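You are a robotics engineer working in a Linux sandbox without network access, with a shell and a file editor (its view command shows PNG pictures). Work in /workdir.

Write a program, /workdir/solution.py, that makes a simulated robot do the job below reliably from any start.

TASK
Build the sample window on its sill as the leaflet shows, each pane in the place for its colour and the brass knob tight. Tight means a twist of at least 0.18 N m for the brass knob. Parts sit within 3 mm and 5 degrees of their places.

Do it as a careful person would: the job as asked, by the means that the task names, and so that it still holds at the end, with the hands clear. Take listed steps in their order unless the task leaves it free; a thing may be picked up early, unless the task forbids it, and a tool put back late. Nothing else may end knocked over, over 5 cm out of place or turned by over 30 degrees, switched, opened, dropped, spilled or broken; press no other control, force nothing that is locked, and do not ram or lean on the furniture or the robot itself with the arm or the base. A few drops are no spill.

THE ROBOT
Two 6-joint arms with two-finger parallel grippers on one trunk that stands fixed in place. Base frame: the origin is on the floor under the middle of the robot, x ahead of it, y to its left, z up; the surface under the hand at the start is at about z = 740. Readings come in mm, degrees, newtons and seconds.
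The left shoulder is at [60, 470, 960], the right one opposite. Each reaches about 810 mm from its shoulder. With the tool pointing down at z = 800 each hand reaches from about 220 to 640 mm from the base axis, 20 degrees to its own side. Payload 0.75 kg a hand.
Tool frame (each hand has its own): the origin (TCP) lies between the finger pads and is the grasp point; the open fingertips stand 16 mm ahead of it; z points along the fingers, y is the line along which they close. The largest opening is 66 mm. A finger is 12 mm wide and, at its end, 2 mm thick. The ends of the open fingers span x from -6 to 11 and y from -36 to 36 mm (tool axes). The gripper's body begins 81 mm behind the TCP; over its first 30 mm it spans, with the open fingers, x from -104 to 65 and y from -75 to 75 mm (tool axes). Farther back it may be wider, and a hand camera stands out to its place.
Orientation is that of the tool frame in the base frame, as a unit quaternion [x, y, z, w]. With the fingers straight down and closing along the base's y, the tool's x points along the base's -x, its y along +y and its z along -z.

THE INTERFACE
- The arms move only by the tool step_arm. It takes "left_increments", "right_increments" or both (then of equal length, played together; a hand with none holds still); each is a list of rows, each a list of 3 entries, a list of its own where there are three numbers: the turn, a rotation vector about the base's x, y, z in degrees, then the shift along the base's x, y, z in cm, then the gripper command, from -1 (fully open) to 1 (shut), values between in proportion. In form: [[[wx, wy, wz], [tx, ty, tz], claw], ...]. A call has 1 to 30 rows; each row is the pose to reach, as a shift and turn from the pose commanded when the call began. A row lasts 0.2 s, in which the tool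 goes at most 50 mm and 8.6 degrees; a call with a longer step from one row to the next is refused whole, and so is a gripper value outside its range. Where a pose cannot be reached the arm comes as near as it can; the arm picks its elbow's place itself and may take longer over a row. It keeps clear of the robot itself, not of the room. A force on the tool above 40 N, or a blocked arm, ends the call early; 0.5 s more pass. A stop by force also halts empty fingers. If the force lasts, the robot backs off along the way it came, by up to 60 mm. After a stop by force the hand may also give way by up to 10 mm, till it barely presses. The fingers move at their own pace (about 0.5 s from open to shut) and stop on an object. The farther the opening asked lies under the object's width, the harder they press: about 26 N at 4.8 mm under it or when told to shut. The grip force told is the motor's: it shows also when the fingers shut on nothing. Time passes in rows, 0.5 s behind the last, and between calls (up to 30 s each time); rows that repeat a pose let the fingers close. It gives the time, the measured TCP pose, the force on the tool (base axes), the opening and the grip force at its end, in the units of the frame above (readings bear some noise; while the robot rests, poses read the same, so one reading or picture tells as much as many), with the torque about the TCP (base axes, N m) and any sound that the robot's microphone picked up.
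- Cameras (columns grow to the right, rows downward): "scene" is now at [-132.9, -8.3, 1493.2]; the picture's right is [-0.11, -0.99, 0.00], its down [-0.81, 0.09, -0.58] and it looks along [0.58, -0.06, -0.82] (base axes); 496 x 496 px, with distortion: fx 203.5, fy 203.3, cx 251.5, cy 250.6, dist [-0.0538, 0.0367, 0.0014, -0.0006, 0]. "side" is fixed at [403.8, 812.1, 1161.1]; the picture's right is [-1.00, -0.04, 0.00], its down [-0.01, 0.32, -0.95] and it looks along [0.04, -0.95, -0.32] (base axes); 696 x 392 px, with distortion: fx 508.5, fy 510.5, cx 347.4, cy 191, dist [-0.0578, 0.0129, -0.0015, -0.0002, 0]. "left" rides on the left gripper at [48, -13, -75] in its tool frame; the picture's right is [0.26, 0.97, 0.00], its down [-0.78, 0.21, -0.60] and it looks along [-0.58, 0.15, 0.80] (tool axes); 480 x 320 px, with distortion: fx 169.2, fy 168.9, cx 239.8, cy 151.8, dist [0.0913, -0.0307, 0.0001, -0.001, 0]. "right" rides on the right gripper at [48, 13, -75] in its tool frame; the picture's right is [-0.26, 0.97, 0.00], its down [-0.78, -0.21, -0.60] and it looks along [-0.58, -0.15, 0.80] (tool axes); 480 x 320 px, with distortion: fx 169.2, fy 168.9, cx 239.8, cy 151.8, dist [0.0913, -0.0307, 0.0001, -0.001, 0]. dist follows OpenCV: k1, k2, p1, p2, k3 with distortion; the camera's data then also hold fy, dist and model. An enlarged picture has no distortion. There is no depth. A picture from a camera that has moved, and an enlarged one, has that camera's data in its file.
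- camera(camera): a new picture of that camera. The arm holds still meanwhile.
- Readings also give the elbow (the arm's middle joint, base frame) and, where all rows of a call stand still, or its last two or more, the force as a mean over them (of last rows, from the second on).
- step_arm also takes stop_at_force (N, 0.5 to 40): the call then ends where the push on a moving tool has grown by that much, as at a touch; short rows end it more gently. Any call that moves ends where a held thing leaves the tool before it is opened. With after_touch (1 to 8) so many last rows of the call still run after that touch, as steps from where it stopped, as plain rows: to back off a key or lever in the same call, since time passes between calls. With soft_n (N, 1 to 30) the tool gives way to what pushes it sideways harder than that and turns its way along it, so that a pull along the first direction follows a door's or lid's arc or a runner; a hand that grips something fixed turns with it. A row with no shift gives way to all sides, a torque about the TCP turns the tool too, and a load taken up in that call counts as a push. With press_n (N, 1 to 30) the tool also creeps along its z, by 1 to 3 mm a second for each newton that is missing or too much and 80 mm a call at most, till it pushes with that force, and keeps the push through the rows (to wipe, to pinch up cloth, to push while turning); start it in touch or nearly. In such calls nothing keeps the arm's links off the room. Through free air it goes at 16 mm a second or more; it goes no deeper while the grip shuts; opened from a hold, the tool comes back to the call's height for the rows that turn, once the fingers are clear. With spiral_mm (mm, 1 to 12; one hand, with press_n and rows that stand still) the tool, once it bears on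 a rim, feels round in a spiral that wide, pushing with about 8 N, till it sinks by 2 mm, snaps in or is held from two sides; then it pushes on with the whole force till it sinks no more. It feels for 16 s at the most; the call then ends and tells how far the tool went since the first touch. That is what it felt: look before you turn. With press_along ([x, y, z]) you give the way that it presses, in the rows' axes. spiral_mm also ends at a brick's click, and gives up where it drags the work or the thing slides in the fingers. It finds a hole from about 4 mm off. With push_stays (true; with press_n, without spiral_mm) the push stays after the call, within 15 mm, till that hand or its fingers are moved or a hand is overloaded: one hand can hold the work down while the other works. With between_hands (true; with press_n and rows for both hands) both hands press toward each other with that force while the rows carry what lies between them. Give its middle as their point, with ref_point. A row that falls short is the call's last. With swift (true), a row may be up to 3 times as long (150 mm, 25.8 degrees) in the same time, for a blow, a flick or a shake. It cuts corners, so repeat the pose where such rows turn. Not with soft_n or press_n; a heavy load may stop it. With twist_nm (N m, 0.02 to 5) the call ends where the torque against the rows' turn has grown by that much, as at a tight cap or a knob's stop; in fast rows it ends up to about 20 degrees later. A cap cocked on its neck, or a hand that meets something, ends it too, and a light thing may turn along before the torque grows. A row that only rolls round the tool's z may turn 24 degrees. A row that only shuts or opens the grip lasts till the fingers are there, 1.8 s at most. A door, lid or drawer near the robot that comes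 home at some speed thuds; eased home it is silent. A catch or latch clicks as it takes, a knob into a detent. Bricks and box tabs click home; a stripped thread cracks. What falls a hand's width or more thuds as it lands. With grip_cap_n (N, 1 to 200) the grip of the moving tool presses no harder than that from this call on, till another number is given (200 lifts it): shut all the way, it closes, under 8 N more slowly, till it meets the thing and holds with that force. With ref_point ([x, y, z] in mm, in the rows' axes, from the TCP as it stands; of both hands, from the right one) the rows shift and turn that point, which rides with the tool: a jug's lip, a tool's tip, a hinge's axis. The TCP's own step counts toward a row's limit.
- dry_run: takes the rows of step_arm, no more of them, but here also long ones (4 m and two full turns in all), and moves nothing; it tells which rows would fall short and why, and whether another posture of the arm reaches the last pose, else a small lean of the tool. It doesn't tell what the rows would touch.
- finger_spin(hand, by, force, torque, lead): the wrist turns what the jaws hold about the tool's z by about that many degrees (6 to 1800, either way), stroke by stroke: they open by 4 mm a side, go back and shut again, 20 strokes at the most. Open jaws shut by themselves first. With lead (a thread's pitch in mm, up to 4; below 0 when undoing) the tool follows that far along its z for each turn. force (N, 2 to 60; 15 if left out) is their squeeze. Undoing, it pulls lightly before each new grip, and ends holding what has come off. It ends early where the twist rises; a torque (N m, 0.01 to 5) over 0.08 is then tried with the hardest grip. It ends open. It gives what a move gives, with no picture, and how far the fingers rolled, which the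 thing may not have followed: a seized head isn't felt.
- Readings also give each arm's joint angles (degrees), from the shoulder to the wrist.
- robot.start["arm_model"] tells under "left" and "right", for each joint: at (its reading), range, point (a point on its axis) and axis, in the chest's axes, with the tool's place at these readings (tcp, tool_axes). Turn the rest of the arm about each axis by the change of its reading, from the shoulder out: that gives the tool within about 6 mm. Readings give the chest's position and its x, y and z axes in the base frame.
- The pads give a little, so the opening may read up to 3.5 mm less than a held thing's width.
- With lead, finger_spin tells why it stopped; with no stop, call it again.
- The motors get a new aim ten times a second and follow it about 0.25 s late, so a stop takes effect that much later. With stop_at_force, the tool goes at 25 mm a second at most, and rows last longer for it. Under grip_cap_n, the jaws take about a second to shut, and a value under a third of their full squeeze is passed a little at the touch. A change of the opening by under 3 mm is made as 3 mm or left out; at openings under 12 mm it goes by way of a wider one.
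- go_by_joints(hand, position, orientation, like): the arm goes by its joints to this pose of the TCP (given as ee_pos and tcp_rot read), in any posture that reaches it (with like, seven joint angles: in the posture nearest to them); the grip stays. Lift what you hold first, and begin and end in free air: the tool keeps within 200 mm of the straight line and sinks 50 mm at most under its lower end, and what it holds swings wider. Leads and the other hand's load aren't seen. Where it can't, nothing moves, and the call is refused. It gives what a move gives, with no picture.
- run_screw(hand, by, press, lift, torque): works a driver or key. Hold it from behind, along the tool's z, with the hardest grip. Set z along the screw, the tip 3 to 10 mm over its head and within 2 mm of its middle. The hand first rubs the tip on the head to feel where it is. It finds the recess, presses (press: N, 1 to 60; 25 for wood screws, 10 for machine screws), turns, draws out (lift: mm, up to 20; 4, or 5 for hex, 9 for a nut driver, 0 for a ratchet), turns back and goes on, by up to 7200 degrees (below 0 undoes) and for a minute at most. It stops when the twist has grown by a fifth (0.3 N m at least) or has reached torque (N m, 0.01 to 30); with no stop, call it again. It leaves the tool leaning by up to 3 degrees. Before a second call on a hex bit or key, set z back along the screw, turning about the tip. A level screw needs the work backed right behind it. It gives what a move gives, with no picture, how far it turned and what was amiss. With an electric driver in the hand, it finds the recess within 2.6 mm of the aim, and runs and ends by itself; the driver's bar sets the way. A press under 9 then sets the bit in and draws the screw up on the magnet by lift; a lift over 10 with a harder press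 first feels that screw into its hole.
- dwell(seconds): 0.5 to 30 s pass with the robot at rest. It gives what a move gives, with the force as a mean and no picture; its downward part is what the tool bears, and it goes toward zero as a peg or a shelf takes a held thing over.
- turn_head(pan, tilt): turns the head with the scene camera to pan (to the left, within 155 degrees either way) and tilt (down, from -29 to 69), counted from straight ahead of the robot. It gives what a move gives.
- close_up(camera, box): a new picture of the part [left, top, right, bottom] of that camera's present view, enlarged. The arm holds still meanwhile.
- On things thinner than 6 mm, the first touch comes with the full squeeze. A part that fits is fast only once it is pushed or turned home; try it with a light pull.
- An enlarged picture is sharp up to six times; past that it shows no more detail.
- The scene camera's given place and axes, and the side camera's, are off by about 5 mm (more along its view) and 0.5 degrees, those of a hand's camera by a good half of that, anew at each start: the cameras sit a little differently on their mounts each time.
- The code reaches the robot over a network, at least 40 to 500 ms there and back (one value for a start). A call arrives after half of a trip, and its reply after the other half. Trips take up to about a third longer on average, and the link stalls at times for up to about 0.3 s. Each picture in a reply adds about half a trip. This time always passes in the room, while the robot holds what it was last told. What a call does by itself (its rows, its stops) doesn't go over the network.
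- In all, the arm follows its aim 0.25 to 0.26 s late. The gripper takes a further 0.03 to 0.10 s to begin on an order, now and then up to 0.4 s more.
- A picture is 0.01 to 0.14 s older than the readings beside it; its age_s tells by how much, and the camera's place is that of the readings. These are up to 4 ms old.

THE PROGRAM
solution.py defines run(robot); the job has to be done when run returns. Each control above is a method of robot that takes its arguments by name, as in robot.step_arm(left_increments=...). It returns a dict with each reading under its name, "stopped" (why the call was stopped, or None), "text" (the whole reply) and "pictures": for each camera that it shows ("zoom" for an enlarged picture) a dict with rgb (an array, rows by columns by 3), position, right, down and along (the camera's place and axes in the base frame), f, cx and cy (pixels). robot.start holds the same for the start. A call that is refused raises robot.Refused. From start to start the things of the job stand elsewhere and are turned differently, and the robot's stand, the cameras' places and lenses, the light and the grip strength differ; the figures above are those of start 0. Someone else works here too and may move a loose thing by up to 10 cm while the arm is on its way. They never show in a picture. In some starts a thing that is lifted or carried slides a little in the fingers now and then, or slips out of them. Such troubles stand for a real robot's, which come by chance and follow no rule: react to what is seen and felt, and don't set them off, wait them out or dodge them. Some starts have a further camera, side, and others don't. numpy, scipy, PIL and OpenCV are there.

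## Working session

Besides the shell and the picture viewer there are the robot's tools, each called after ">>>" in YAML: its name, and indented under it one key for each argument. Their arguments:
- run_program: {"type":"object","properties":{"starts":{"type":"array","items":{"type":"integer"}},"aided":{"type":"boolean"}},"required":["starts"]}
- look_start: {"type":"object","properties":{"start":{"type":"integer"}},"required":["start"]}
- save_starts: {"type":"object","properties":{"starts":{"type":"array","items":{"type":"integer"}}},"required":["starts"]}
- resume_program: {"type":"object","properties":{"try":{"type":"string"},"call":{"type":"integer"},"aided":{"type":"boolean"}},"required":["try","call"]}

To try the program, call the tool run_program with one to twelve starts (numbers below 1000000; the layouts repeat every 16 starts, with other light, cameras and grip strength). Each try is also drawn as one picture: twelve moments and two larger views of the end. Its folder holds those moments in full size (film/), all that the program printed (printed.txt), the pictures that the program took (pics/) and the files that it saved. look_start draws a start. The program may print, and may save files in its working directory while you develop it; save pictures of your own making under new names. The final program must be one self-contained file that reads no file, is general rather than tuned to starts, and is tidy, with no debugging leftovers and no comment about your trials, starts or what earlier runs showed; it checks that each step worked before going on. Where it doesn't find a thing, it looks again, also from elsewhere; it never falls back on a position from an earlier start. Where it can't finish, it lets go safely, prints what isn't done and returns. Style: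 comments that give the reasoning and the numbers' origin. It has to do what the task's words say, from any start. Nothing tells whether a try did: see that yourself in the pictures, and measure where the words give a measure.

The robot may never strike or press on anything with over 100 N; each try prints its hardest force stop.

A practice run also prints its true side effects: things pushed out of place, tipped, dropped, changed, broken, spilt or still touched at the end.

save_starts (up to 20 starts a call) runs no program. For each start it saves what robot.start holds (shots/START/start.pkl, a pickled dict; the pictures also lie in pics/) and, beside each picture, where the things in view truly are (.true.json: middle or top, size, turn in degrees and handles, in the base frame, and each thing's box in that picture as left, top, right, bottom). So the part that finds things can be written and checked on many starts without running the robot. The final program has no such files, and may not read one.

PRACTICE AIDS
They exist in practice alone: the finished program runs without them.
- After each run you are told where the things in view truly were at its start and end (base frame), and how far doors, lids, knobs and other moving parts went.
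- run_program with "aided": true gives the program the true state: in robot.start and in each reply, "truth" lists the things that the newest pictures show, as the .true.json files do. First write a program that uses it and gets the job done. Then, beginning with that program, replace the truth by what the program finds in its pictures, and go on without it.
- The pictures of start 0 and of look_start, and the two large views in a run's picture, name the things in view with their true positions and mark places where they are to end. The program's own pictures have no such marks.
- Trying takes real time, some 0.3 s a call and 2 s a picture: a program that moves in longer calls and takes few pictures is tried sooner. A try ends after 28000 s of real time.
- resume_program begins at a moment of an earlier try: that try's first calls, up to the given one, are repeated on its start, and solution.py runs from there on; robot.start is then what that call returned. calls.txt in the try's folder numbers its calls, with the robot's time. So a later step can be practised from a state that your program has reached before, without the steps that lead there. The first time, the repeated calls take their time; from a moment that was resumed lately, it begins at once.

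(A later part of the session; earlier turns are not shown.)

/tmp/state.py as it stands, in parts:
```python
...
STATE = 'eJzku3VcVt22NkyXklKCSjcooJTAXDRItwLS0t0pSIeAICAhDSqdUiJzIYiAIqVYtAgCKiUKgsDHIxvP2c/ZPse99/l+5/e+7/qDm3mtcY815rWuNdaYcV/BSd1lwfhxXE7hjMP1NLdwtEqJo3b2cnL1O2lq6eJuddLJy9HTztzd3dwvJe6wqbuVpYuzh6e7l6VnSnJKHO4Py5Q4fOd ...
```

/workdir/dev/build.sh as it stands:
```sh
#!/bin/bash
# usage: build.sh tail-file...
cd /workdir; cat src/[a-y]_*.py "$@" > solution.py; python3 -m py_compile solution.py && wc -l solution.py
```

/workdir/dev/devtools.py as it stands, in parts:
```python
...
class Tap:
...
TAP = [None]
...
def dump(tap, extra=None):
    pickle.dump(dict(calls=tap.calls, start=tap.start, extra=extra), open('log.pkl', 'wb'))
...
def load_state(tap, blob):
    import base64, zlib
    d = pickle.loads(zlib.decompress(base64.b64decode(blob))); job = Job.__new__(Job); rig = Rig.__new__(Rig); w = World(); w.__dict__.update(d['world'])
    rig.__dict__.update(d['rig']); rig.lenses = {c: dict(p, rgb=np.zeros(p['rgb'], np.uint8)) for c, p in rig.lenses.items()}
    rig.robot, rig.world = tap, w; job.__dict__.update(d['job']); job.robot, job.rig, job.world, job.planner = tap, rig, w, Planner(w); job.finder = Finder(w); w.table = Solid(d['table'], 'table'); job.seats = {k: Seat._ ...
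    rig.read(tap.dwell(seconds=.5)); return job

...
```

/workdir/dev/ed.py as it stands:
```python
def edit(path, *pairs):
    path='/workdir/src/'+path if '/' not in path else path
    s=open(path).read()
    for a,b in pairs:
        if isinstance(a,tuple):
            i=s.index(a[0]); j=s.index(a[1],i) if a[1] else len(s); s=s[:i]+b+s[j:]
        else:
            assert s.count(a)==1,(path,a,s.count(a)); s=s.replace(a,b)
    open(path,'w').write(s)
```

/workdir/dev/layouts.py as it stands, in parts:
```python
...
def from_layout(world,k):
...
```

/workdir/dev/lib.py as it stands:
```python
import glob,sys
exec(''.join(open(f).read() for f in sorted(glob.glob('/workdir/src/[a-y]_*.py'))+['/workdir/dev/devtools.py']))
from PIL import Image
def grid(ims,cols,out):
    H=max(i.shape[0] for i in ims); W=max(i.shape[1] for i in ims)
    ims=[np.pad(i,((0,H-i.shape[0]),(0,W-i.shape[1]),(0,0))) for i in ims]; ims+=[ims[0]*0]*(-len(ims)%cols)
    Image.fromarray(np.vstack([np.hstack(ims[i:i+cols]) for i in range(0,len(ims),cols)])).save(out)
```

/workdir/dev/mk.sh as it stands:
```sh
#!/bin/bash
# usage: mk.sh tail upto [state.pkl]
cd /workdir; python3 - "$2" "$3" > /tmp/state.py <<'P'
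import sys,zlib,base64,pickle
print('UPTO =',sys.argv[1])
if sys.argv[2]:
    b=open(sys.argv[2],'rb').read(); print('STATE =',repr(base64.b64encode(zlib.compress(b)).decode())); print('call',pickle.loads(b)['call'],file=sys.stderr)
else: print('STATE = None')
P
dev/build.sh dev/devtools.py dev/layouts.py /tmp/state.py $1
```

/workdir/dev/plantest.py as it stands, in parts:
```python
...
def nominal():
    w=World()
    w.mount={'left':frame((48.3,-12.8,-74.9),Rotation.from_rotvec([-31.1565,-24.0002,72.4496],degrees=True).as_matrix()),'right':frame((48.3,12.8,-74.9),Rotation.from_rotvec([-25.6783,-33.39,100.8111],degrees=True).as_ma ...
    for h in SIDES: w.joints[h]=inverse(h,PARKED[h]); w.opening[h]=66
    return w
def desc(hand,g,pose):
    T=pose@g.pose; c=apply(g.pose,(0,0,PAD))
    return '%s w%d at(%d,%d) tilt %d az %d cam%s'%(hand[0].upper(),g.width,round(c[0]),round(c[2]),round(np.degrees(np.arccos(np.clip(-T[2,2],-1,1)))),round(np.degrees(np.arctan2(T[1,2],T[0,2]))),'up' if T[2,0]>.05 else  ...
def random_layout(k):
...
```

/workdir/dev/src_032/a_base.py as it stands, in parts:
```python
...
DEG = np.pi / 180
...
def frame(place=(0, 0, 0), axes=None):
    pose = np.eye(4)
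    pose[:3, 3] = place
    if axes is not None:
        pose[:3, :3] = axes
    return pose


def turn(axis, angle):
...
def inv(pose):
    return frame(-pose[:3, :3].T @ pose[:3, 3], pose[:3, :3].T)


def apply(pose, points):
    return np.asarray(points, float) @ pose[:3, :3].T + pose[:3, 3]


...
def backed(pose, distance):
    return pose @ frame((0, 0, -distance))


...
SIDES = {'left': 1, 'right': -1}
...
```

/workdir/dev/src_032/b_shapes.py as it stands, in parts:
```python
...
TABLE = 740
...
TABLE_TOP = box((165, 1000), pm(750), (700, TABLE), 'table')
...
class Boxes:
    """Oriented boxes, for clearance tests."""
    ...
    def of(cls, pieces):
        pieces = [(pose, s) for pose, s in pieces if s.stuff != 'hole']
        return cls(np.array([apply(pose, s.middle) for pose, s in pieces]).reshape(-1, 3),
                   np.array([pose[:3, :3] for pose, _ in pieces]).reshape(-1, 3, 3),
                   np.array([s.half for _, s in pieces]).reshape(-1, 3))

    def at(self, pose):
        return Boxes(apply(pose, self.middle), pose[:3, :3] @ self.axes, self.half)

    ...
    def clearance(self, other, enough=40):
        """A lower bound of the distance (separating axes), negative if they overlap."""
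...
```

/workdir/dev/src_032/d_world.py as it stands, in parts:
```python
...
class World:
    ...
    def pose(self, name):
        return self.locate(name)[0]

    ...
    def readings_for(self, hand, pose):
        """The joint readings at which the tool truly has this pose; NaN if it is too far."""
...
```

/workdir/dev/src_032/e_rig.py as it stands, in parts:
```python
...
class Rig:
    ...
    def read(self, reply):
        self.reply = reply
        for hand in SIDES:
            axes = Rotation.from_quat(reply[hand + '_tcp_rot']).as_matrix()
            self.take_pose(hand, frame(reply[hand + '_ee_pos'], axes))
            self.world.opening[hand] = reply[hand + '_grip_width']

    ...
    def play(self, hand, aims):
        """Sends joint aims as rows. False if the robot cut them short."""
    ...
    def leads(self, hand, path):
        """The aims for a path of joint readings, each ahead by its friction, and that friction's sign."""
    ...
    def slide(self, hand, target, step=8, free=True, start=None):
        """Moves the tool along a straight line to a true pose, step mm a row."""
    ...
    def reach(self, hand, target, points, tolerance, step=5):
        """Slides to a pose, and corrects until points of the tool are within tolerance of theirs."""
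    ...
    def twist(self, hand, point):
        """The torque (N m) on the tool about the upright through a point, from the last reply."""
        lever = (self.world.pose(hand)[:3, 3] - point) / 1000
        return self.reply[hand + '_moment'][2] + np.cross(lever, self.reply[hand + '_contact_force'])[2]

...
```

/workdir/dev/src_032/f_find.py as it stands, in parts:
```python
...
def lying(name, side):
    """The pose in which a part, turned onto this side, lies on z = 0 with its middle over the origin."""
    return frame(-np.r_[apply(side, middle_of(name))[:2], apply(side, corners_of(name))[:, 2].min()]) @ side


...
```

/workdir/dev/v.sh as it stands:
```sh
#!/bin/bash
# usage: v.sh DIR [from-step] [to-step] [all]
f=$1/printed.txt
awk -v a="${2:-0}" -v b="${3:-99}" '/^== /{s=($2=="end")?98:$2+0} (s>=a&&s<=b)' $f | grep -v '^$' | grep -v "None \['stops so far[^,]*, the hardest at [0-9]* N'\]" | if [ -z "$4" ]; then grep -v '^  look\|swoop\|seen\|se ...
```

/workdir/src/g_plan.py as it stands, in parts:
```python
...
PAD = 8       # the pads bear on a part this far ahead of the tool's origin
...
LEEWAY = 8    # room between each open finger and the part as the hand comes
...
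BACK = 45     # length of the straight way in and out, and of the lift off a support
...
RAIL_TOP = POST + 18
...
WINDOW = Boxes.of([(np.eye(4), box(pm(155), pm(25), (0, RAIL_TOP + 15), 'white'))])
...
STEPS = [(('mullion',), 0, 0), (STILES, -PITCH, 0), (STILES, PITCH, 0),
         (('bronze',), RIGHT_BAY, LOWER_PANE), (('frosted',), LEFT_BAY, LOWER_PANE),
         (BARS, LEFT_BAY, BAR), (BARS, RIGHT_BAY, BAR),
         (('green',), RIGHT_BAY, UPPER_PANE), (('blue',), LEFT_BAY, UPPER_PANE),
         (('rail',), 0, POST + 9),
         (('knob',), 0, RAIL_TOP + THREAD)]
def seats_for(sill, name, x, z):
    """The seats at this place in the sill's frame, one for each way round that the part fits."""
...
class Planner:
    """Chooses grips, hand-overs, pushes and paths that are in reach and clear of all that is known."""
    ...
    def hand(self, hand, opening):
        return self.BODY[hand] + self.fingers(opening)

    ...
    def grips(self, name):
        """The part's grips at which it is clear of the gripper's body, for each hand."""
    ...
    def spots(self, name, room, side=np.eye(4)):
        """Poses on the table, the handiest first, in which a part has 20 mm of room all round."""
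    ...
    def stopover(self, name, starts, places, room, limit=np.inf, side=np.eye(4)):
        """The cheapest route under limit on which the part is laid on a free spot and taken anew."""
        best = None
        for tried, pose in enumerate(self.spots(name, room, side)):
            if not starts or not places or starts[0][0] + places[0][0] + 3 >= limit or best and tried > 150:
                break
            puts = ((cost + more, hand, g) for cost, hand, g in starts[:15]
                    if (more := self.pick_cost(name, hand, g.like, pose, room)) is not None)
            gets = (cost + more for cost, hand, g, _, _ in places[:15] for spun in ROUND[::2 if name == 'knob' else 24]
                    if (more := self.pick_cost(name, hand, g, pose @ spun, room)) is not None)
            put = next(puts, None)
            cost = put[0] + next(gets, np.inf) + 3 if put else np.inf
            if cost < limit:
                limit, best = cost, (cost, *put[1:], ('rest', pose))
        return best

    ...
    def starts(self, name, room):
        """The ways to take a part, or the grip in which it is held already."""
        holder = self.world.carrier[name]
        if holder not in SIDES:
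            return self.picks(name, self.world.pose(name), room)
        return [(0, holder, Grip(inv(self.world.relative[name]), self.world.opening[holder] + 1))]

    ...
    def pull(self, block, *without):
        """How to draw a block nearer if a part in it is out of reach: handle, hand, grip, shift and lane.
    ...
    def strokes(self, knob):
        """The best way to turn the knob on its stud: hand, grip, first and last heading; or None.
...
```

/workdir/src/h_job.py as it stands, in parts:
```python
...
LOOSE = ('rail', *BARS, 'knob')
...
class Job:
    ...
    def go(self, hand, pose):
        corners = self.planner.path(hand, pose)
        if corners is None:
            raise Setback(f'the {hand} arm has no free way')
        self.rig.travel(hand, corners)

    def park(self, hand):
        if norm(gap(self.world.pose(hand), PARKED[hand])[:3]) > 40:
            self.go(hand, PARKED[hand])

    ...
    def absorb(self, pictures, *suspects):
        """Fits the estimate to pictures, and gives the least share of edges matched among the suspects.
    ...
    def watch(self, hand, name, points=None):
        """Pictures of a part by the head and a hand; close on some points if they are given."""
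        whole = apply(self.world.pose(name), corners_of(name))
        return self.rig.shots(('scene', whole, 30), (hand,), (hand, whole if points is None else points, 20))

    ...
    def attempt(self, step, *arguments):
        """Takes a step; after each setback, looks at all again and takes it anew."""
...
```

```bash
cd /workdir; cat > /tmp/d.py <<'E'
__name__='x'; exec(open('/workdir/dev/plantest.py').read())
for k,name in (104,'second bar'),(158,'first bar'):
    random_layout(k); w=nominal(); from_layout(w,k); P=Planner(w); block='pane block'
    b=P.pull(block,*LOOSE); seats=[s for ns,x,z in STEPS if name in ns for s in seats_for(w.pose('sill'),name,x,z)]
    room=P.room(name); later=room+WINDOW.at(w.pose('sill'))+b[-1]
    places=P.places(name,seats,[(h,g) for h,g in P.grips(name) if g.like is g]); starts=P.starts(name,room)
    print(len(places),len(starts),len(list(P.spots(name,later))))
    for c,h,g,s,f in places[:15]: print('  ',round(c,1),desc(h,g,s.pose),f)
    for c,h,g in starts[:5]: print('  s',round(c,1),desc(h,g,w.pose(name)))
E
python3 /tmp/d.py
```

```text
678 112 94
   2.0 R w20 at(0,-6) tilt 35 az 90 camup 0.0
   2.0 R w20 at(0,-6) tilt 35 az 90 camup 0.0
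   2.0 R w20 at(0,-6) tilt 30 az 90 camup 0.0
   2.0 R w20 at(0,-6) tilt 30 az 90 camup 0.0
   2.0 R w20 at(0,-6) tilt 35 az 90 camdn 0.0
   2.0 R w20 at(0,-6) tilt 35 az 90 camdn 0.0
   2.1 R w20 at(0,-6) tilt 40 az 90 camup 0.0
   2.1 R w20 at(0,-6) tilt 40 az 90 camup 0.0
   2.1 R w20 at(0,-6) tilt 30 az 90 camdn 0.0
   2.1 R w20 at(0,-6) tilt 30 az 90 camdn 0.0
   2.1 R w20 at(0,-6) tilt 40 az 90 camdn 0.0
   2.1 R w20 at(0,-6) tilt 40 az 90 camdn 0.0
   2.2 R w20 at(0,-6) tilt 25 az 90 camup 0.0
   2.2 R w20 at(0,-6) tilt 25 az 90 camup 0.0
   2.2 R w20 at(0,-6) tilt 45 az 90 camup 0.0
  s 0.4 R w20 at(0,8) tilt 0 az -18 cam
  s 0.4 R w20 at(0,8) tilt 5 az 162 camup
  s 0.4 R w20 at(0,8) tilt 5 az -18 camdn
  s 0.4 R w20 at(0,8) tilt 10 az -18 camdn
  s 0.4 R w20 at(0,8) tilt 10 az 162 camup
544 126 48
   2.3 L w20 at(0,-6) tilt 35 az -90 camup 0.0
   2.3 L w20 at(0,-6) tilt 35 az -90 camup 0.0
   2.3 L w20 at(0,-6) tilt 40 az -90 camup 0.0
   2.3 L w20 at(0,-6) tilt 40 az -90 camup 0.0
   2.4 L w20 at(0,-6) tilt 40 az -90 camdn 0.0
   2.4 L w20 at(0,-6) tilt 40 az -90 camdn 0.0
   2.4 L w20 at(0,-6) tilt 35 az -90 camdn 0.0
   2.4 L w20 at(0,-6) tilt 35 az -90 camdn 0.0
   2.4 L w20 at(0,-6) tilt 30 az -90 camup 0.0
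   2.4 L w20 at(0,-6) tilt 30 az -90 camup 0.0
   2.4 L w20 at(0,-6) tilt 45 az -90 camup 0.0
   2.4 L w20 at(0,-6) tilt 45 az -90 camup 0.0
   2.5 L w20 at(0,-6) tilt 45 az -90 camdn 0.0
   2.5 L w20 at(0,-6) tilt 45 az -90 camdn 0.0
   2.5 L w20 at(-17,-6) tilt 35 az -90 camup 0.0
  s 0.4 R w20 at(0,8) tilt 0 az -117 cam
  s 0.4 R w20 at(0,8) tilt 0 az 63 cam
  s 0.4 R w20 at(0,8) tilt 5 az 63 camup
  s 0.4 R w20 at(0,8) tilt 5 az -117 camdn
  s 0.4 R w20 at(0,8) tilt 5 az -117 camup
```

```bash
cd /workdir; cat > /tmp/e1.py <<'E'
exec(open('dev/ed.py').read())
edit('g_plan.py',
("""        best = None
        for tried, pose in enumerate(self.spots(name, room, side)):
""","""        best, table = None, Boxes.of([(np.eye(4), TABLE_TOP)]).at(inv(frame((500, 0, TABLE)) @ lying(name, side)))
        places = [p for p in places if self.hand(p[1], p[2].width + 2 * LEEWAY).at(p[2].pose).clearance(table, 2) >= 1.5]
        for tried, pose in enumerate(self.spots(name, room, side)):
"""),("for cost, hand, g, _, _ in places[:15] for spun","for cost, hand, g, _, _ in places[:20] for spun"))
E
python3 /tmp/e1.py; (python3 dev/plantest.py 104 118 > /tmp/p1.txt 2>&1 &  python3 dev/plantest.py 158 106 > /tmp/p2.txt 2>&1; wait); cat /tmp/p1.txt /tmp/p2.txt | cut -c1-170
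```

```text
[575, -60, 643, 256, -104, 643, -389, -79, 454, -32, -95, 428, -295, -56, 522, -497, 162, 449, 286]
layout 104 (np.int64(575), np.int64(-60))
  aside second bar [ 522.08 -496.6 ] -> [ 480. -260.]
  pull 33.6s pane block bronze R w5 at(0,28) tilt 0 az -79 cam [-68.75 -13.15  -0.  ] 70
  mullion     3.1s c4.7  pick L w26 at(0,132) tilt 20 az -14 camdn | pass(up 1.0) | seat R w26 at(0,85) tilt 60 az 0 camup fall 0 q3 69 q5 44
  far stile   2.3s c3.0  pick L w26 at(0,132) tilt 40 az -14 camdn | seat L w26 at(0,132) tilt 40 az 0 camdn fall 0 q3 50 q5 57
  near stile  2.7s c3.8  pick L w24 at(0,60) tilt 50 az -104 camup | pass(up 1.0) | seat R w24 at(0,132) tilt 30 az 90 camup fall 0 q3 53 q5 74
  bronze      1.8s c8.1  pick R w5 at(0,28) tilt 40 az 101 camup | seat R w5 at(0,28) tilt 40 az 90 camup fall 81 q3 40 q5 78
  frosted     1.6s c14.8  pick R w5 at(-21,28) tilt 20 az -79 camdn | pass(up 1.0) | seat L w5 at(21,28) tilt 60 az -90 camup fall 109 q3 34 q5 66
  first bar   3.3s c12.9  pick R w20 at(-34,8) tilt 50 az -56 camdn | seat R w20 at(-34,8) tilt 50 az 90 camdn fall 72 q3 32 q5 68
  second bar  3.2s c5.6  pick R w20 at(0,8) tilt 25 az -60 camup | seat R w20 at(0,8) tilt 25 az 90 camup fall 34 q3 28 q5 85
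  green       1.7s c2.7  pick R w5 at(0,28) tilt 40 az -79 camup | seat R w5 at(0,28) tilt 40 az 90 camup fall 0 q3 40 q5 78
  blue        1.1s c10.6  pick R w5 at(-21,28) tilt 10 az -79 camup | pass(up 0.9) | seat L w5 at(21,28) tilt 60 az -90 camdn fall 26 q3 34 q5 66
  rail        2.5s c5.3  pick R w28 at(20,4) tilt 40 az 85 camup | seat R w28 at(20,4) tilt 40 az 90 camup fall 0 q3 30 q5 77
  knob        7.7s c4.5  pick L w27 at(0,20) tilt 55 az 30 camdn | seat L w27 at(0,20) tilt 55 az -45 camdn fall 0 q3 43 q5 31
  push back R w0 at(0,8) tilt 5 az 11 camdn
  strokes ('R w27 at(0,16) tilt 50 az 0 camdn', 100)
[575, 40, 662, 364, -111, 631, -290, -60, 465, 76, -84, 362, 270, 95, 461, -375, 23, 704, 442]
layout 118 (np.int64(575), np.int64(40))
  aside second bar [ 461.1  -375.08] -> [390. -60.]
  pull 30.9s pane block bronze R w5 at(0,28) tilt 0 az -60 cam [-60.65 -34.95  -0.  ] 70
  mullion     1.4s c2.5  pick L w26 at(0,132) tilt 40 az -21 camup | seat L w26 at(0,132) tilt 40 az 0 camup fall 0 q3 39 q5 63
  near stile  2.6s c1.2  pick L w24 at(0,132) tilt 20 az 69 camup | seat L w24 at(0,132) tilt 20 az -90 camup fall 0 q3 39 q5 83
  far stile   1.9s c4.3  pick L w26 at(0,132) tilt 40 az -21 camdn | pass(up 1.0) | seat R w26 at(0,60) tilt 50 az 0 camup fall 0 q3 70 q5 40
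  bronze      1.2s c12.1  pick R w5 at(0,28) tilt 60 az -60 camup | seat R w5 at(0,28) tilt 60 az 90 camup fall 103 q3 34 q5 66
  frosted     2.4s c11.7  pick R w5 at(-42,0) tilt 30 az -60 camup | pass(up 0.7) | seat L w5 at(0,28) tilt 40 az -90 camup fall 81 q3 34 q5 79
  first bar   6.8s c6.4  pick L w20 at(0,8) tilt 35 az -85 camdn | seat L w20 at(0,8) tilt 35 az -90 camdn fall 46 q3 37 q5 76
  second bar  2.2s c10.0  pick R w20 at(17,8) tilt 50 az 90 camdn | seat R w20 at(17,8) tilt 50 az 90 camdn fall 64 q3 35 q5 67
  green       1.2s c6.7  pick R w5 at(0,28) tilt 60 az -60 camup | seat R w5 at(0,28) tilt 60 az 90 camup fall 22 q3 34 q5 66
  blue        2.1s c7.5  pick R w5 at(-21,28) tilt 40 az -60 camdn | pass(up 1.0) | seat L w5 at(21,28) tilt 40 az -90 camup fall 12 q3 40 q5 78
  rail        2.4s c7.9  pick L w28 at(-40,4) tilt 40 az -84 camup | seat L w28 at(-40,4) tilt 40 az -90 camup fall 0 q3 30 q5 77
  knob        4.8s c2.6  pick L w27 at(0,16) tilt 35 az -15 camdn | seat L w27 at(0,16) tilt 35 az -45 camdn fall 0 q3 45 q5 55
  push back R w0 at(0,8) tilt 5 az 30 camdn
  strokes ('L w27 at(0,16) tilt 50 az 0 camdn', 90)
[575, 40, 620, 337, -104, 612, -264, -65, 450, 92, -84, 479, -390, -117, 399, -183, 114, 372, 73]
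layout 158 (np.int64(575), np.int64(40))
  aside first bar [ 479.21 -390.08] -> [390. -60.]
  pull 32.6s pane block bronze R w5 at(0,28) tilt 0 az -65 cam [-63.34 -29.8   -0.  ] 70
  mullion     1.6s c3.9  pick L w26 at(0,132) tilt 40 az -14 camdn | seat L w26 at(0,132) tilt 40 az 0 camdn fall 0 q3 39 q5 63
  far stile   2.8s c0.9  pick L w26 at(0,85) tilt 30 az -14 camdn | seat L w26 at(0,85) tilt 30 az 0 camdn fall 0 q3 72 q5 47
  near stile  2.6s c4.3  pick L w26 at(0,132) tilt 10 az 166 camup | pass(up 0.9) | seat R w26 at(0,85) tilt 60 az 0 camup fall 0 q3 76 q5 42
  bronze      1.2s c12.6  pick R w5 at(0,28) tilt 60 az -65 camdn | seat R w5 at(0,28) tilt 60 az 90 camdn fall 101 q3 34 q5 66
  frosted     2.4s c11.8  pick R w5 at(-42,0) tilt 30 az -65 camup | pass(up 0.7) | seat L w5 at(0,28) tilt 40 az -90 camup fall 81 q3 34 q5 79
  first bar   7.3s c6.6  pick L w20 at(0,8) tilt 35 az -30 camdn | seat L w20 at(0,8) tilt 35 az -90 camdn fall 46 q3 37 q5 76
  second bar  1.9s c10.3  pick R w20 at(17,8) tilt 50 az -66 camdn | seat R w20 at(17,8) tilt 50 az 90 camdn fall 64 q3 35 q5 67
  green       1.3s c6.8  pick R w5 at(0,28) tilt 60 az -65 camup | seat R w5 at(0,28) tilt 60 az 90 camup fall 22 q3 34 q5 66
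  blue        2.0s c9.0  pick R w5 at(-21,28) tilt 20 az -65 camdn | pass(up 1.0) | seat L w5 at(21,28) tilt 60 az -90 camup fall 28 q3 58 q5 69
  rail        2.4s c7.9  pick L w28 at(-40,4) tilt 40 az -84 camup | seat L w28 at(-40,4) tilt 40 az -90 camup fall 0 q3 30 q5 77
  knob        8.5s c2.4  pick L w27 at(0,16) tilt 35 az 0 camdn | seat L w27 at(0,16) tilt 35 az -45 camdn fall 0 q3 45 q5 55
  push back R w0 at(0,8) tilt 5 az 25 camdn
  strokes ('L w27 at(0,16) tilt 50 az 0 camdn', 90)
[475, -10, 512, 252, -75, 485, -325, -98, 368, -42, -90, 268, -5, -8, 575, -15, -76, 496, 363]
layout 106 (np.int64(475), np.int64(-10))
  fetch second bar 37.5s R w44 at(34,8) tilt 35 az 59 camdn [574.6  -15.45] -> [ 330. -300.]
  mullion     3.9s c1.3  pick L w24 at(0,132) tilt 30 az -75 camup | seat L w24 at(0,132) tilt 30 az -90 camup fall 0 q3 45 q5 67
  far stile   3.3s c0.2  pick L w26 at(0,132) tilt 10 az 15 camup | seat L w26 at(0,132) tilt 10 az 0 camup fall 0 q3 62 q5 74
  near stile  3.2s c3.0  pick L w26 at(0,35) tilt 60 az 15 camup | pass(up 0.9) | seat R w26 at(0,132) tilt 10 az 0 camup fall 0 q3 67 q5 72
  bronze      3.2s c3.7  pick R w5 at(0,28) tilt 10 az 82 camup | seat R w5 at(0,28) tilt 10 az 90 camup fall 23 q3 32 q5 94
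  frosted     5.2s c8.6  pick R w5 at(42,0) tilt 60 az 82 camdn | pass(up 0.7) | seat L w5 at(0,28) tilt 20 az -90 camup fall 47 q3 43 q5 82
  first bar  14.8s c2.4  pick L w20 at(0,8) tilt 10 az 172 camup | seat L w20 at(0,8) tilt 10 az -90 camup fall 2 q3 36 q5 87
  second bar  7.5s c1.9  pick R w20 at(0,8) tilt 10 az -90 camup | seat R w20 at(0,8) tilt 10 az 90 camup fall 2 q3 45 q5 83
  green       3.0s c1.3  pick R w5 at(0,28) tilt 20 az 82 camup | seat R w5 at(0,28) tilt 20 az 90 camup fall 0 q3 50 q5 80
  blue        2.7s c4.3  pick R w5 at(0,28) tilt 40 az 82 camup | seat R w5 at(0,28) tilt 40 az 90 camup fall 14 q3 31 q5 70
  rail        5.1s c2.5  pick R w28 at(0,4) tilt 30 az 90 camdn | seat R w28 at(0,4) tilt 30 az 90 camdn fall 0 q3 47 q5 70
  knob       10.7s c1.8  pick L w27 at(0,16) tilt 30 az 45 camdn | seat L w27 at(0,16) tilt 30 az -45 camdn fall 0 q3 55 q5 56
  strokes ('R w27 at(0,16) tilt 45 az 0 camdn', 125)
```

```bash
cd /workdir; grep -v '^$' runs/032*/printed.txt | grep -v "^  look" | head -75 | cut -c1-200; grep "^==" runs/030_start62/printed.txt | tail -3
```

```text
L w27 at(0,16) tilt 5 az 180 camup 119.99999999999999 -210.0
yaw 86.0 [{'name': 'brass knob', 'centre': [426.0, 90.0, 947.0], 'size': [28.0, 28.0, 24.0], 'yaw': 86.0, 'tilt': 0, 'foot_top_z': [935.0, 958.0]}]
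idle [ 0.04  0.05  0.01  0.07  0.03  0.02  0.03  0.03  0.06  0.03  0.05  0.01  0.03 -0.01  0.    0.07  0.03  0.01  0.06  0.05  0.    0.07  0.03  0.07  0.05  0.07  0.02  0.04  0.02  0.13] 0.03886641455
undone to 131.0
CAP 200 33.0 26.5
    3 128.0 0.07
    6 125.0 0.07
    9 122.0 0.10
    12 119.0 0.15
    15 116.0 0.14
    18 113.0 0.10
    21 110.0 0.14
    24 107.0 0.13
    27 105.0 0.16
    30 102.0 0.25
    33 100.0 0.20
    36 98.0 0.24
    39 95.0 0.31
    42 93.0 0.38
    45 91.0 0.41
    48 88.0 0.47
    51 86.0 0.50
    54 83.0 0.58
    57 81.0 0.62
    60 79.0 0.62
    63 78.0 0.48
    66 78.0 0.52
    69 78.0 0.44
    72 78.0 0.45
    75 78.0 0.39
    78 78.0 0.33
    81 78.0 0.27
    84 78.0 0.17
    87 78.0 0.09
    90 78.0 0.20
    93 77.0 0.38
    96 77.0 0.55
    99 76.0 0.70
    102 76.0 0.58
    105 76.0 0.54
    108 76.0 0.52
    111 75.0 0.41
    114 75.0 0.38
    117 75.0 0.34
    120 75.0 0.30
  slip 76.0 -> 75.0 [0.24 0.38 0.44 0.3 ] 32.8
  slip 75.0 -> 74.0 [0.27 0.37 0.44 0.27] 33.2
  slip 74.0 -> 73.0 [0.25 0.28 0.42 0.24] 33.4
  slip 74.0 -> 72.0 [0.25 0.28 0.47 0.27] 32.6
  slip 73.0 -> 72.0 [0.28 0.34 0.44 0.31] 33.1
undone to 76.0
CAP 20 19.3 27.3
    3 73.0 0.29
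    6 73.0 0.27
    9 73.0 0.26
    12 73.0 0.16
    15 73.0 0.18
    18 73.0 0.26
    21 73.0 0.25
    24 72.0 0.20
    27 72.0 0.19
    30 72.0 0.18
    33 72.0 0.26
    36 72.0 0.32
    39 72.0 0.29
    42 72.0 0.18
    45 72.0 0.17
    48 72.0 0.19
    51 72.0 0.19
    54 72.0 0.23
    57 72.0 0.24
    60 72.0 0.26
    63 72.0 0.29
    66 72.0 0.25
    69 72.0 0.21
== 17 (call 726, 1179 s)
== 18 (call 784, 1268 s)
== end (call 1049, 1872 s)
```

```bash
cd /workdir; cat > dev/t_k6.py <<'E'
import traceback
def run(robot):
    global TURNING_GRIPS
    tap = Tap(robot); TAP[0] = tap
    try:
        job = load_state(tap, STATE); w = job.world; rig = job.rig; P = job.planner
        stud = lambda h=0: apply(w.pose('mullion'), (0, 0, RAIL_TOP + h))
        def yaw():
            t = [x for x in rig.reply.get('truth', []) if 'knob' in x['name']]
            return (t[0]['yaw'], t[0]['centre'][2]) if t else None
        def cap(hand, n): rig.read(tap.step_arm(**{hand + '_increments': [[[0, 0, 0], [0, 0, 0], rig.claw[hand]]]}, grip_cap_n=n))
        ALL = TURNING_GRIPS; TURNING_GRIPS = [g for g in ALL if abs(g.pose[2, 2] + np.cos(50 * DEG)) < .01]
        for h in SIDES: cap(h, 18)
        _grip = rig.grip
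        def grip(hand, opening, rows=4):
            _grip(hand, opening, 8 if opening == 0 else rows)
            if opening: print('      yaw', yaw())
        rig.grip = grip
        job.attempt(job.tighten); print('TIGHTENED', yaw()); rig.grip = _grip
        for h in SIDES: cap(h, 200); job.park(h)
        TURNING_GRIPS = ALL
        hand, grip, first, last = P.strokes(stud()); print(desc(hand, grip, np.eye(4)), first / DEG, last / DEG)
        mid = first - 130 * DEG
        tool = lambda h, sink=0: frame(stud(-sink)) @ turn('z', mid - h * DEG) @ grip.pose
        def arc(a, b, step=3): return [w.readings_for(hand, tool(h)) for h in np.linspace(a, b, int(abs(a - b) / step) + 1)[1:]]
        rig.grip(hand, 44, 3); job.go(hand, backed(tool(0), BACK)); w.absorb(job.watch(hand, 'knob'))
        for back in BACK, 22, 0: rig.reach(hand, backed(tool(0), back), [(0, 0, PAD)], 3)
        rig.reach(hand, tool(0), [(0, 0, PAD)], 1.2); rig.grip(hand, 0, 8); print(rig.reply[hand + '_gripper_force'], yaw())
        for k, a in enumerate(rig.leads(hand, arc(0, 40, 1))[0]):
            rig.play(hand, [a, a]); print('   ', k + 1, yaw(), '%.2f' % rig.twist(hand, stud()))
        rig.grip(hand, 40, 3); rig.slide(hand, backed(w.pose(hand), 45))
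    except Exception: traceback.print_exc(file=__import__('sys').stdout)
    dump(tap); print('\n' * 3000)
E
dev/mk.sh dev/t_k6.py 99 runs/030_start62/state_18.pkl
```

```text
2443 solution.py
call 784
```

>>> resume_program:
  try: "030_start62"
  call: 784
  aided: true

```text
start 62: the program ran to its end; ended at 2133 s after 446 calls; force stops 0; side effects: none; picture: runs/033_start62/film.png
truly, at the start (base frame, mm): window stile middle [393.0, 389.0, 837.0], turned -73.0 degrees; window mullion middle [326.0, 369.0, 845.0], turned -73.0 degrees; window stile middle [259.0, 348.0, 837.0], turned 107.0 degrees; frosted pane middle [491.0, -222.0, 781.0], turned -116.0 degrees; bronze pane middle [401.0, -179.0, 781.0], turned -116.0 degrees; tinted pane middle [536.0, -244.0, 781.0], turned -116.0 degrees; solar pane middle [446.0, -200.0, 781.0], turned -116.0 degrees; glazing bar middle [570.0, 310.0, 748.0], turned -128.0 degrees; glazing bar middle [310.0, -134.0, 748.0], turned -87.0 degrees; head rail middle [306.0, 116.0, 749.0], turned -92.0 degrees; brass knob middle [228.0, -188.0, 752.0], turned -137.0 degrees; window sill middle [425.0, 90.0, 755.0], turned -90.0 degrees; pane block middle [469.0, -211.0, 750.0], turned -116.0 degrees; post block middle [326.0, 369.0, 754.0], turned -73.0 degrees
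truly, at the end (base frame, mm): window stile middle [425.0, -34.0, 839.0], turned 90.0 degrees; window mullion middle [425.0, 90.0, 848.0], turned -92.0 degrees; window stile middle [425.0, 213.0, 840.0], turned -91.0 degrees; frosted pane middle [425.0, 152.0, 802.0], turned -90.0 degrees; bronze pane middle [425.0, 27.0, 802.0], turned -90.0 degrees; tinted pane middle [425.0, 151.0, 884.0], turned -90.0 degrees; solar pane middle [424.0, 27.0, 884.0], turned -90.0 degrees; glazing bar middle [425.0, 152.0, 843.0], turned 90.0 degrees; glazing bar middle [425.0, 28.0, 843.0], turned 90.0 degrees; head rail middle [425.0, 90.0, 926.0], turned -90.0 degrees; brass knob middle [425.0, 90.0, 947.0], turned 80.0 degrees; window sill middle [425.0, 90.0, 755.0], turned -90.0 degrees; leaflet middle [749.0, 13.0, 873.0], turned -91.0 degrees; post block middle [327.0, 368.0, 754.0], turned -72.0 degrees; pane block middle [470.0, -212.0, 750.0], turned -115.0 degrees
```

```bash
cd /workdir; grep -v '^$' runs/033*/printed.txt | grep -v "^  look" | cut -c1-200 | tail -105
```

```text
   stroke turns 0.26 height 6.1 grip 16 [0.03 0.03 0.07 0.06] 0
      yaw (-71.0, 952.0)
   stroke turns 0.53 height 5.8 grip 16 [-0.    0.05  0.08  0.07] 0
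      yaw (-166.0, 952.0)
   stroke turns 0.79 height 5.3 grip 16 [0.   0.02 0.14 0.06] 0
      yaw (99.0, 952.0)
   stroke turns 1.06 height 5.1 grip 16 [0.03 0.05 0.06 0.  ] 0
      yaw (4.0, 951.0)
   stroke turns 1.32 height 4.9 grip 15 [ 0.02  0.07 -0.24  0.04] 0
      yaw (-91.0, 951.0)
   stroke turns 1.58 height 4.6 grip 17 [0.   0.06 0.16 0.11] 0
      yaw (175.0, 951.0)
   stroke turns 1.85 height 4.4 grip 17 [0.03 0.04 0.11 0.07] 0
      yaw (79.0, 951.0)
   stroke turns 2.11 height 4.2 grip 17 [0.05 0.05 0.1  0.08] 0
      yaw (-16.0, 950.0)
   stroke turns 2.38 height 3.7 grip 17 [0.   0.04 0.12 0.05] 0
      yaw (-111.0, 950.0)
   stroke turns 2.64 height 3.4 grip 16 [0.01 0.03 0.11 0.07] 0
      yaw (155.0, 950.0)
   stroke turns 2.90 height 3.2 grip 15 [0.04 0.04 0.15 0.13] 0
      yaw (60.0, 950.0)
   stroke turns 3.17 height 3.0 grip 17 [-0.03  0.03  0.11  0.07] 0
      yaw (-35.0, 949.0)
   stroke turns 3.43 height 2.8 grip 16 [-0.01  0.07  0.11  0.01] 0
      yaw (-129.0, 949.0)
   stroke turns 3.69 height 2.5 grip 16 [0.04 0.1  0.09 0.07] 0
      yaw (136.0, 949.0)
   stroke turns 3.96 height 2.1 grip 16 [0.03 0.03 0.12 0.11] 0
      yaw (41.0, 949.0)
   stroke turns 4.22 height 1.9 grip 15 [0.02 0.02 0.1  0.07] 0
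      yaw (-54.0, 948.0)
   stroke turns 4.49 height 1.7 grip 16 [0.05 0.05 0.12 0.05] 0
      yaw (-148.0, 948.0)
   stroke turns 4.75 height 1.4 grip 17 [0.05 0.02 0.09 0.06] 0
      yaw (118.0, 948.0)
   stroke turns 5.01 height 1.0 grip 16 [0.03 0.04 0.12 0.08] 0
      yaw (23.0, 947.0)
   stroke turns 5.28 height 0.9 grip 16 [0.04 0.07 0.1  0.17] 0
      yaw (-71.0, 947.0)
   stroke turns 5.54 height 0.5 grip 16 [0.05 0.04 0.09 0.12] 0
      yaw (-166.0, 947.0)
   stroke turns 5.81 height 0.4 grip 16 [0.02 0.04 0.12 0.09] 0
      yaw (109.0, 947.0)
   stroke turns 6.07 height 0.1 grip 17 [0.04 0.05 0.18 0.21] 0
      yaw (95.0, 947.0)
   stroke turns 6.27 height -0.1 grip 15 [0.1  0.08 0.24 0.28] 1
      yaw (94.0, 947.0)
   stroke turns 6.53 height -0.1 grip 16 [ 0.03 -0.04  0.24 -0.03] 1
      yaw (93.0, 947.0)
   stroke turns 6.80 height -0.2 grip 16 [ 0.16  0.06  0.17 -0.  ] 1
      yaw (92.0, 947.0)
   stroke turns 7.06 height -0.2 grip 16 [ 0.11 -0.11  0.26  0.09] 1
      yaw (91.0, 947.0)
   stroke turns 7.13 height -0.2 grip 17 [0.21 0.21] 2
      yaw (91.0, 947.0)
   stroke turns 7.19 height -0.2 grip 17 [0.18 0.2 ] 3
      yaw (90.0, 947.0)
   stroke turns 7.45 height -0.2 grip 17 [0.12 0.04 0.21 0.09] 3
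      yaw (89.0, 947.0)
   stroke turns 7.52 height -0.1 grip 16 [0.14 0.17] 4
   knob height 0.14386570215344818 twist [0.28 0.21 0.2  0.17]
TIGHTENED (89.0, 947.0)
L w27 at(0,16) tilt 5 az 0 camdn 119.99999999999999 -210.0
33.5 (89.0, 947.0)
    1 (89.0, 947.0) 0.20
    2 (88.0, 947.0) 0.30
    3 (88.0, 947.0) 0.29
    4 (88.0, 947.0) 0.34
    5 (88.0, 947.0) 0.39
    6 (87.0, 947.0) 0.38
    7 (87.0, 947.0) 0.37
    8 (87.0, 947.0) 0.38
    9 (87.0, 947.0) 0.30
    10 (87.0, 947.0) 0.34
    11 (86.0, 947.0) 0.27
    12 (86.0, 947.0) 0.38
    13 (86.0, 947.0) 0.38
    14 (85.0, 947.0) 0.37
    15 (85.0, 947.0) 0.33
    16 (85.0, 948.0) 0.34
    17 (85.0, 948.0) 0.39
    18 (85.0, 948.0) 0.35
    19 (84.0, 948.0) 0.31
    20 (84.0, 948.0) 0.33
    21 (84.0, 948.0) 0.40
    22 (84.0, 948.0) 0.34
    23 (83.0, 948.0) 0.40
    24 (83.0, 948.0) 0.41
    25 (83.0, 948.0) 0.41
    26 (83.0, 948.0) 0.38
    27 (82.0, 948.0) 0.40
    28 (82.0, 948.0) 0.44
    29 (82.0, 948.0) 0.47
    30 (81.0, 948.0) 0.40
    31 (81.0, 948.0) 0.41
    32 (81.0, 948.0) 0.45
    33 (81.0, 948.0) 0.41
    34 (80.0, 948.0) 0.35
    35 (80.0, 949.0) 0.36
    36 (80.0, 949.0) 0.36
    37 (80.0, 949.0) 0.40
    38 (80.0, 949.0) 0.31
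    39 (80.0, 949.0) 0.28
    40 (80.0, 949.0) 0.28
```

```bash
cd /workdir; for d in runs/02[5-9]_* runs/03[01]_*; do n=$(grep -c SETBACK $d/printed.txt); echo "$d $(grep SETBACK $d/printed.txt | cut -c9-60 | uniq -c | sed 's/^ *//' | tr '\n' ';' | cut -c1-220) $(grep -o "left the tool[^']*\|held thing[^']*" $d/printed.txt | head -2 | tr '\n' ';')"; done; grep -h "^   #" runs/0[23]*/printed.txt | sed 's/^   #[0-9]* //' | sed 's/[0-9.]\+/N/g' | cut -c1-150 | sort | uniq -c | sort -rn | head -20
```

```text
runs/025_start32 1 the first bar is not where it was;5 the rail is not where it was; 
runs/025_start33 5 the rail is not where it was; 
runs/025_start34 2 the second bar is not between the fingers;3 the second bar is not where it was; 
runs/025_start35 4 the rail is not where it was;1 the mullion is not where it was;1 the right arm cannot reach there;1 the blue cannot be seated as it is held;4 the right arm cannot reach there; 
runs/026_start34  
runs/027_start36 1 the mullion does not go in;2 the far stile is not where it was;1 the left arm has no free way;2 the far stile is not where it was; 
runs/027_start37 1 the left arm has no free way;1 the second bar is not where it was; held thing left the tool; the commanded pose is now the measured one [;held thing left the tool; the commanded pose is now the measured one;
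runs/027_start38 1 the right hand does not get to its place; 
runs/027_start39 1 the right arm cannot reach there;1 the knob slipped out of the left hand;2 the left hand does not get to its place;1 the knob is not where it was;4 a part is not to be found; held thing left the tool; the commanded pose is now the measured one [;held thing left the tool; the commanded pose is now the measured one;
runs/027_start40 1 the left arm has no free way;1 the blue is out of reach;1 the blue cannot be seated as it is held;3 the blue is out of reach; 
runs/027_start41 1 the first bar is not where it was;1 the right arm cannot reach there;1 the right arm was stopped on its way; 
runs/027_start42 1 the right hand does not get to its place;1 the knob is not between the fingers;1 the right hand does not get to its place;2 the knob is not between the fingers; held thing left the tool; the commanded pose is now the measured one [;held thing left the tool; the commanded pose is now the measured one;
runs/027_start43 1 the left hand does not get to its place;2 the right hand does not get to its place; held thing left the tool; the commanded pose is now the measured one [;held thing left the tool; the commanded pose is now the measured one;
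runs/028_start42  
runs/029_start44 1 the blue slipped out of the right hand; held thing left the tool; the commanded pose is now the measured one [;held thing left the tool; the commanded pose is now the measured one;
runs/029_start45  
runs/029_start46  
runs/029_start47  
runs/029_start48 1 the second bar is not where it was; 
runs/029_start49  
runs/029_start50 1 the bronze cannot be seated as it is held; 
runs/029_start51 1 the rail is not where it was; 
runs/029_start56 1 the left arm has no free way;1 the second bar is not where it was;2 the rail has not gone home; 
runs/029_start57  
runs/029_start58 1 the knob slipped out of the right hand;1 the knob does not go in; held thing left the tool; the commanded pose is now the measured one [;held thing left the tool; the commanded pose is now the measured one;
runs/029_start59 1 the left arm cannot reach there;1 the left hand does not get to its place;1 the second bar is not where it was; 
runs/030_start60 8 the blue is out of reach; 
runs/030_start61 1 the rail is not where it was; 
runs/030_start62 1 the rail is not where it was; 
runs/030_start63  
runs/031_start64 1 the left arm has no free way;1 the knob is not surely tight; 
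runs/031_start65 1 the right arm cannot reach there;7 the right arm has no free way; 
runs/031_start72 7 the knob is not surely tight; 
runs/031_start76  
    587 step_arm None ['stops so far: N, the hardest at N N']
     16 step_arm None ["right hand out of reach, approached as far as the arm can: row N (row N: the arm would meet the robot's body; short by N mm and N degr
      8 step_arm stopped in row N (left hand): the torque grew by the amount asked; the commanded pose is now the measured one ['stopped in row N (left hand):
      7 step_arm stopped in row N (right hand): the held thing left the tool; the commanded pose is now the measured one ['stopped in row N (right hand): the 
      7 step_arm None ['heard: thud']
      6 step_arm stopped in row N (right hand): the torque grew by the amount asked; the commanded pose is now the measured one ['stopped in row N (right hand
      3 step_arm stopped in row N (right hand): the force on the tool passed its limit at N N (the readings are from after the stop); the commanded pose is no
      3 step_arm stopped in row N (right hand): the force on the tool changed by as much as was asked; the commanded pose now lies on the row's line, as far a
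      2 step_arm stopped in row N (left hand): the torque grew by the amount asked; the commanded pose is now the measured one ['stops so far: N, the hardest 
      2 step_arm stopped in row N (left hand): the held thing left the tool; the commanded pose is now the measured one ['stopped in row N (left hand): the he
      2 step_arm stopped in row N (left hand): the force on the tool passed its limit at N N (the readings are from after the stop); the commanded pose is now
      2 step_arm None ['right hand out of reach, approached as far as the arm can: row N (row N: the arm is stretched; short by N mm and N degrees)']
      1 step_arm None ['heard: thud, thud']
```

```bash
cd /workdir; for d in runs/027_start37 runs/027_start39 runs/027_start42 runs/027_start43 runs/029_start44 runs/029_start58; do echo "#### $d"; W=170 dev/v.sh $d | grep -B3 -A7 "held thing left" | cut -c1-170; done; grep -l "heard: thud" runs/*/printed.txt
```

```text
#### runs/027_start37
   stroke 15 turned 6.19 height -0.7 stops 1 slips 0 27.8
   #948 step_arm stopped in row 9 (right hand): the torque grew by the amount asked; the commanded pose is now the measured one ['stopped in row 9 (right hand): the torqu
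   stroke 23 turned 6.25 height -0.6 stops 2 slips 0 28.4
   #958 step_arm stopped in row 17 (right hand): the held thing left the tool; the commanded pose is now the measured one ['stopped in row 17 (right hand): the held thing
   stroke 129 turned 6.61 height -0.7 stops 3 slips 1 22.0
   #968 step_arm stopped in row 6 (right hand): the held thing left the tool; the commanded pose is now the measured one ['stopped in row 6 (right hand): the held thing l
   stroke 101 turned 6.89 height -0.7 stops 4 slips 2 21.8
   stroke 125 turned 7.24 height -0.8 stops 4 slips 3 27.8
   knob height -1.2562606632562847
== 18 (call 983, 1504 s)
== 19 (call 983, 1504 s)
== end (call 984, 1511 s)
#### runs/027_start39
   MOVED knob 0.4260035300653885 [   1.1     0.52    0.33    0.26   -0.03 -104.28]
SETBACK the right arm cannot reach there
fetch knob L w27 at(0,20) tilt 35 az -29 camdn [260.  60.]
   #108 step_arm stopped in row 9 (left hand): the held thing left the tool; the commanded pose is now the measured one ['stopped in row 9 (left hand): the held thing lef
SETBACK the knob slipped out of the left hand
fetch knob L w27 at(0,20) tilt 30 az -22 camup [290.  20.]
SETBACK the left hand does not get to its place
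== 04 (call 161, 383 s)
== 05 (call 161, 383 s)
== 06 (call 161, 383 s)
mullion L w24 at(0,60) tilt 50 az -73 camup pass cost 3.1
#### runs/027_start42
   stroke 150 turned 5.85 height 0.2 stops 0 slips 0 21.4
   stroke 151 turned 6.27 height 0.0 stops 0 slips 0 20.9
   stroke 150 turned 6.68 height -0.3 stops 0 slips 0 21.4
   #905 step_arm stopped in row 24 (right hand): the held thing left the tool; the commanded pose is now the measured one ['stopped in row 24 (right hand): the held thing
   stroke 151 turned 7.10 height -0.4 stops 1 slips 0 16.5
SETBACK the right hand does not get to its place
   MOVED post block 0.6307191462376459 [-0.21  2.04 -0.02 -0.03  0.01  0.1 ]
strokes R w27 at(0,16) tilt 45 az 0 camdn 150.0
   #935 step_arm stopped in row 30 (right hand): the held thing left the tool; the commanded pose is now the measured one ['stopped in row 30 (right hand): the held thing
   stroke 84 turned 0.23 height -0.3 stops 1 slips 0 16.3
SETBACK the knob is not between the fingers
strokes R w27 at(0,16) tilt 45 az 0 camdn 150.0
   #966 step_arm stopped in row 4 (right hand): the held thing left the tool; the commanded pose is now the measured one ['stopped in row 4 (right hand): the held thing l
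SETBACK the right hand does not get to its place
strokes R w27 at(0,16) tilt 45 az 0 camdn 150.0
SETBACK the knob is not between the fingers
strokes R w27 at(0,16) tilt 45 az 0 camdn 150.0
SETBACK the knob is not between the fingers
Traceback (most recent call last):
  File "solution.py", line 2071, in run
#### runs/027_start43
   stroke 50 turned 0.66 height -1.1 stops 2 slips 0 24.3
   stroke 143 turned 1.06 height -1.2 stops 2 slips 1 24.3
   stroke 143 turned 1.46 height -1.3 stops 2 slips 2 24.0
   #1120 step_arm stopped in row 25 (left hand): the held thing left the tool; the commanded pose is now the measured one ['stopped in row 25 (left hand): the held thing 
   stroke 68 turned 1.65 height -1.3 stops 3 slips 3 16.9
   knob height -0.7983700085169403
== 18 (call 1125, 2168 s)
push [58.4  12.76 -0.  ] True
   #1135 step_arm stopped in row 5 (right hand): the force on the tool passed its limit at 40 N (the readings are from after the stop); the commanded pose is now the meas
SETBACK the right hand does not get to its place
   MOVED pane block 0.24048088944582757 [-0.82  3.42 -0.18  0.01  0.09  0.23]
#### runs/029_start44
   left [ 0.14 -0.39  0.09  0.03 -0.27  0.23]
== 15 (call 696, 1161 s)
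blue R w5 at(-42,28) tilt 20 az -54 camup pass cost 7.1
   #711 step_arm stopped in row 13 (right hand): the held thing left the tool; the commanded pose is now the measured one ['stopped in row 13 (right hand): the held thing
SETBACK the blue slipped out of the right hand
   MOVED knob 0.693428059215353 [  0.63   0.03   0.02   2.    -0.87 -86.76]
   back in slot? blue (np.int64(70), np.float64(0.20499948116276032))
   back in slot? blue None
   back in slot? blue None
   back in slot? blue None
   back in slot? blue (np.int64(5), np.float64(0.9007806604738896))
#### runs/029_start58
== 03 (call 46, 106 s)
== 04 (call 46, 106 s)
fetch knob R w27 at(0,20) tilt 25 az 46 camdn [ 260. -100.]
   #64 step_arm stopped in row 13 (right hand): the held thing left the tool; the commanded pose is now the measured one ['stopped in row 13 (right hand): the held thing 
SETBACK the knob slipped out of the right hand
fetch knob R w27 at(0,20) tilt 10 az 1 camdn [ 290. -260.]
   laid [ 0.08 -0.01  0.21 -0.11 -0.05  0.03]
== 05 (call 103, 244 s)
== 06 (call 103, 244 s)
== 07 (call 103, 244 s)
mullion L w24 at(0,132) tilt 20 az -67 camup seat cost 0.8
runs/025_start34/printed.txt
runs/025_start35/printed.txt
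runs/027_start39/printed.txt
runs/029_start44/printed.txt
runs/030_start63/printed.txt
runs/031_start76/printed.txt
```

```bash
cd /workdir; (python3 dev/plantest.py 0 1 2 3 4 5 6 7 > /tmp/p1.txt 2>&1 &  python3 dev/plantest.py 8 9 10 11 12 13 14 15 > /tmp/p2.txt 2>&1; wait); cat /tmp/p1.txt /tmp/p2.txt | grep -i "layout\|fetch\|pull\|aside\|DARE\|NO R\|strokes\|push\|rest\|Error" | cut -c1-170
```

```text
Still running in the background as job /tmp/bash_jobs.1000/bd84524eaa7d (pid 20803).
```

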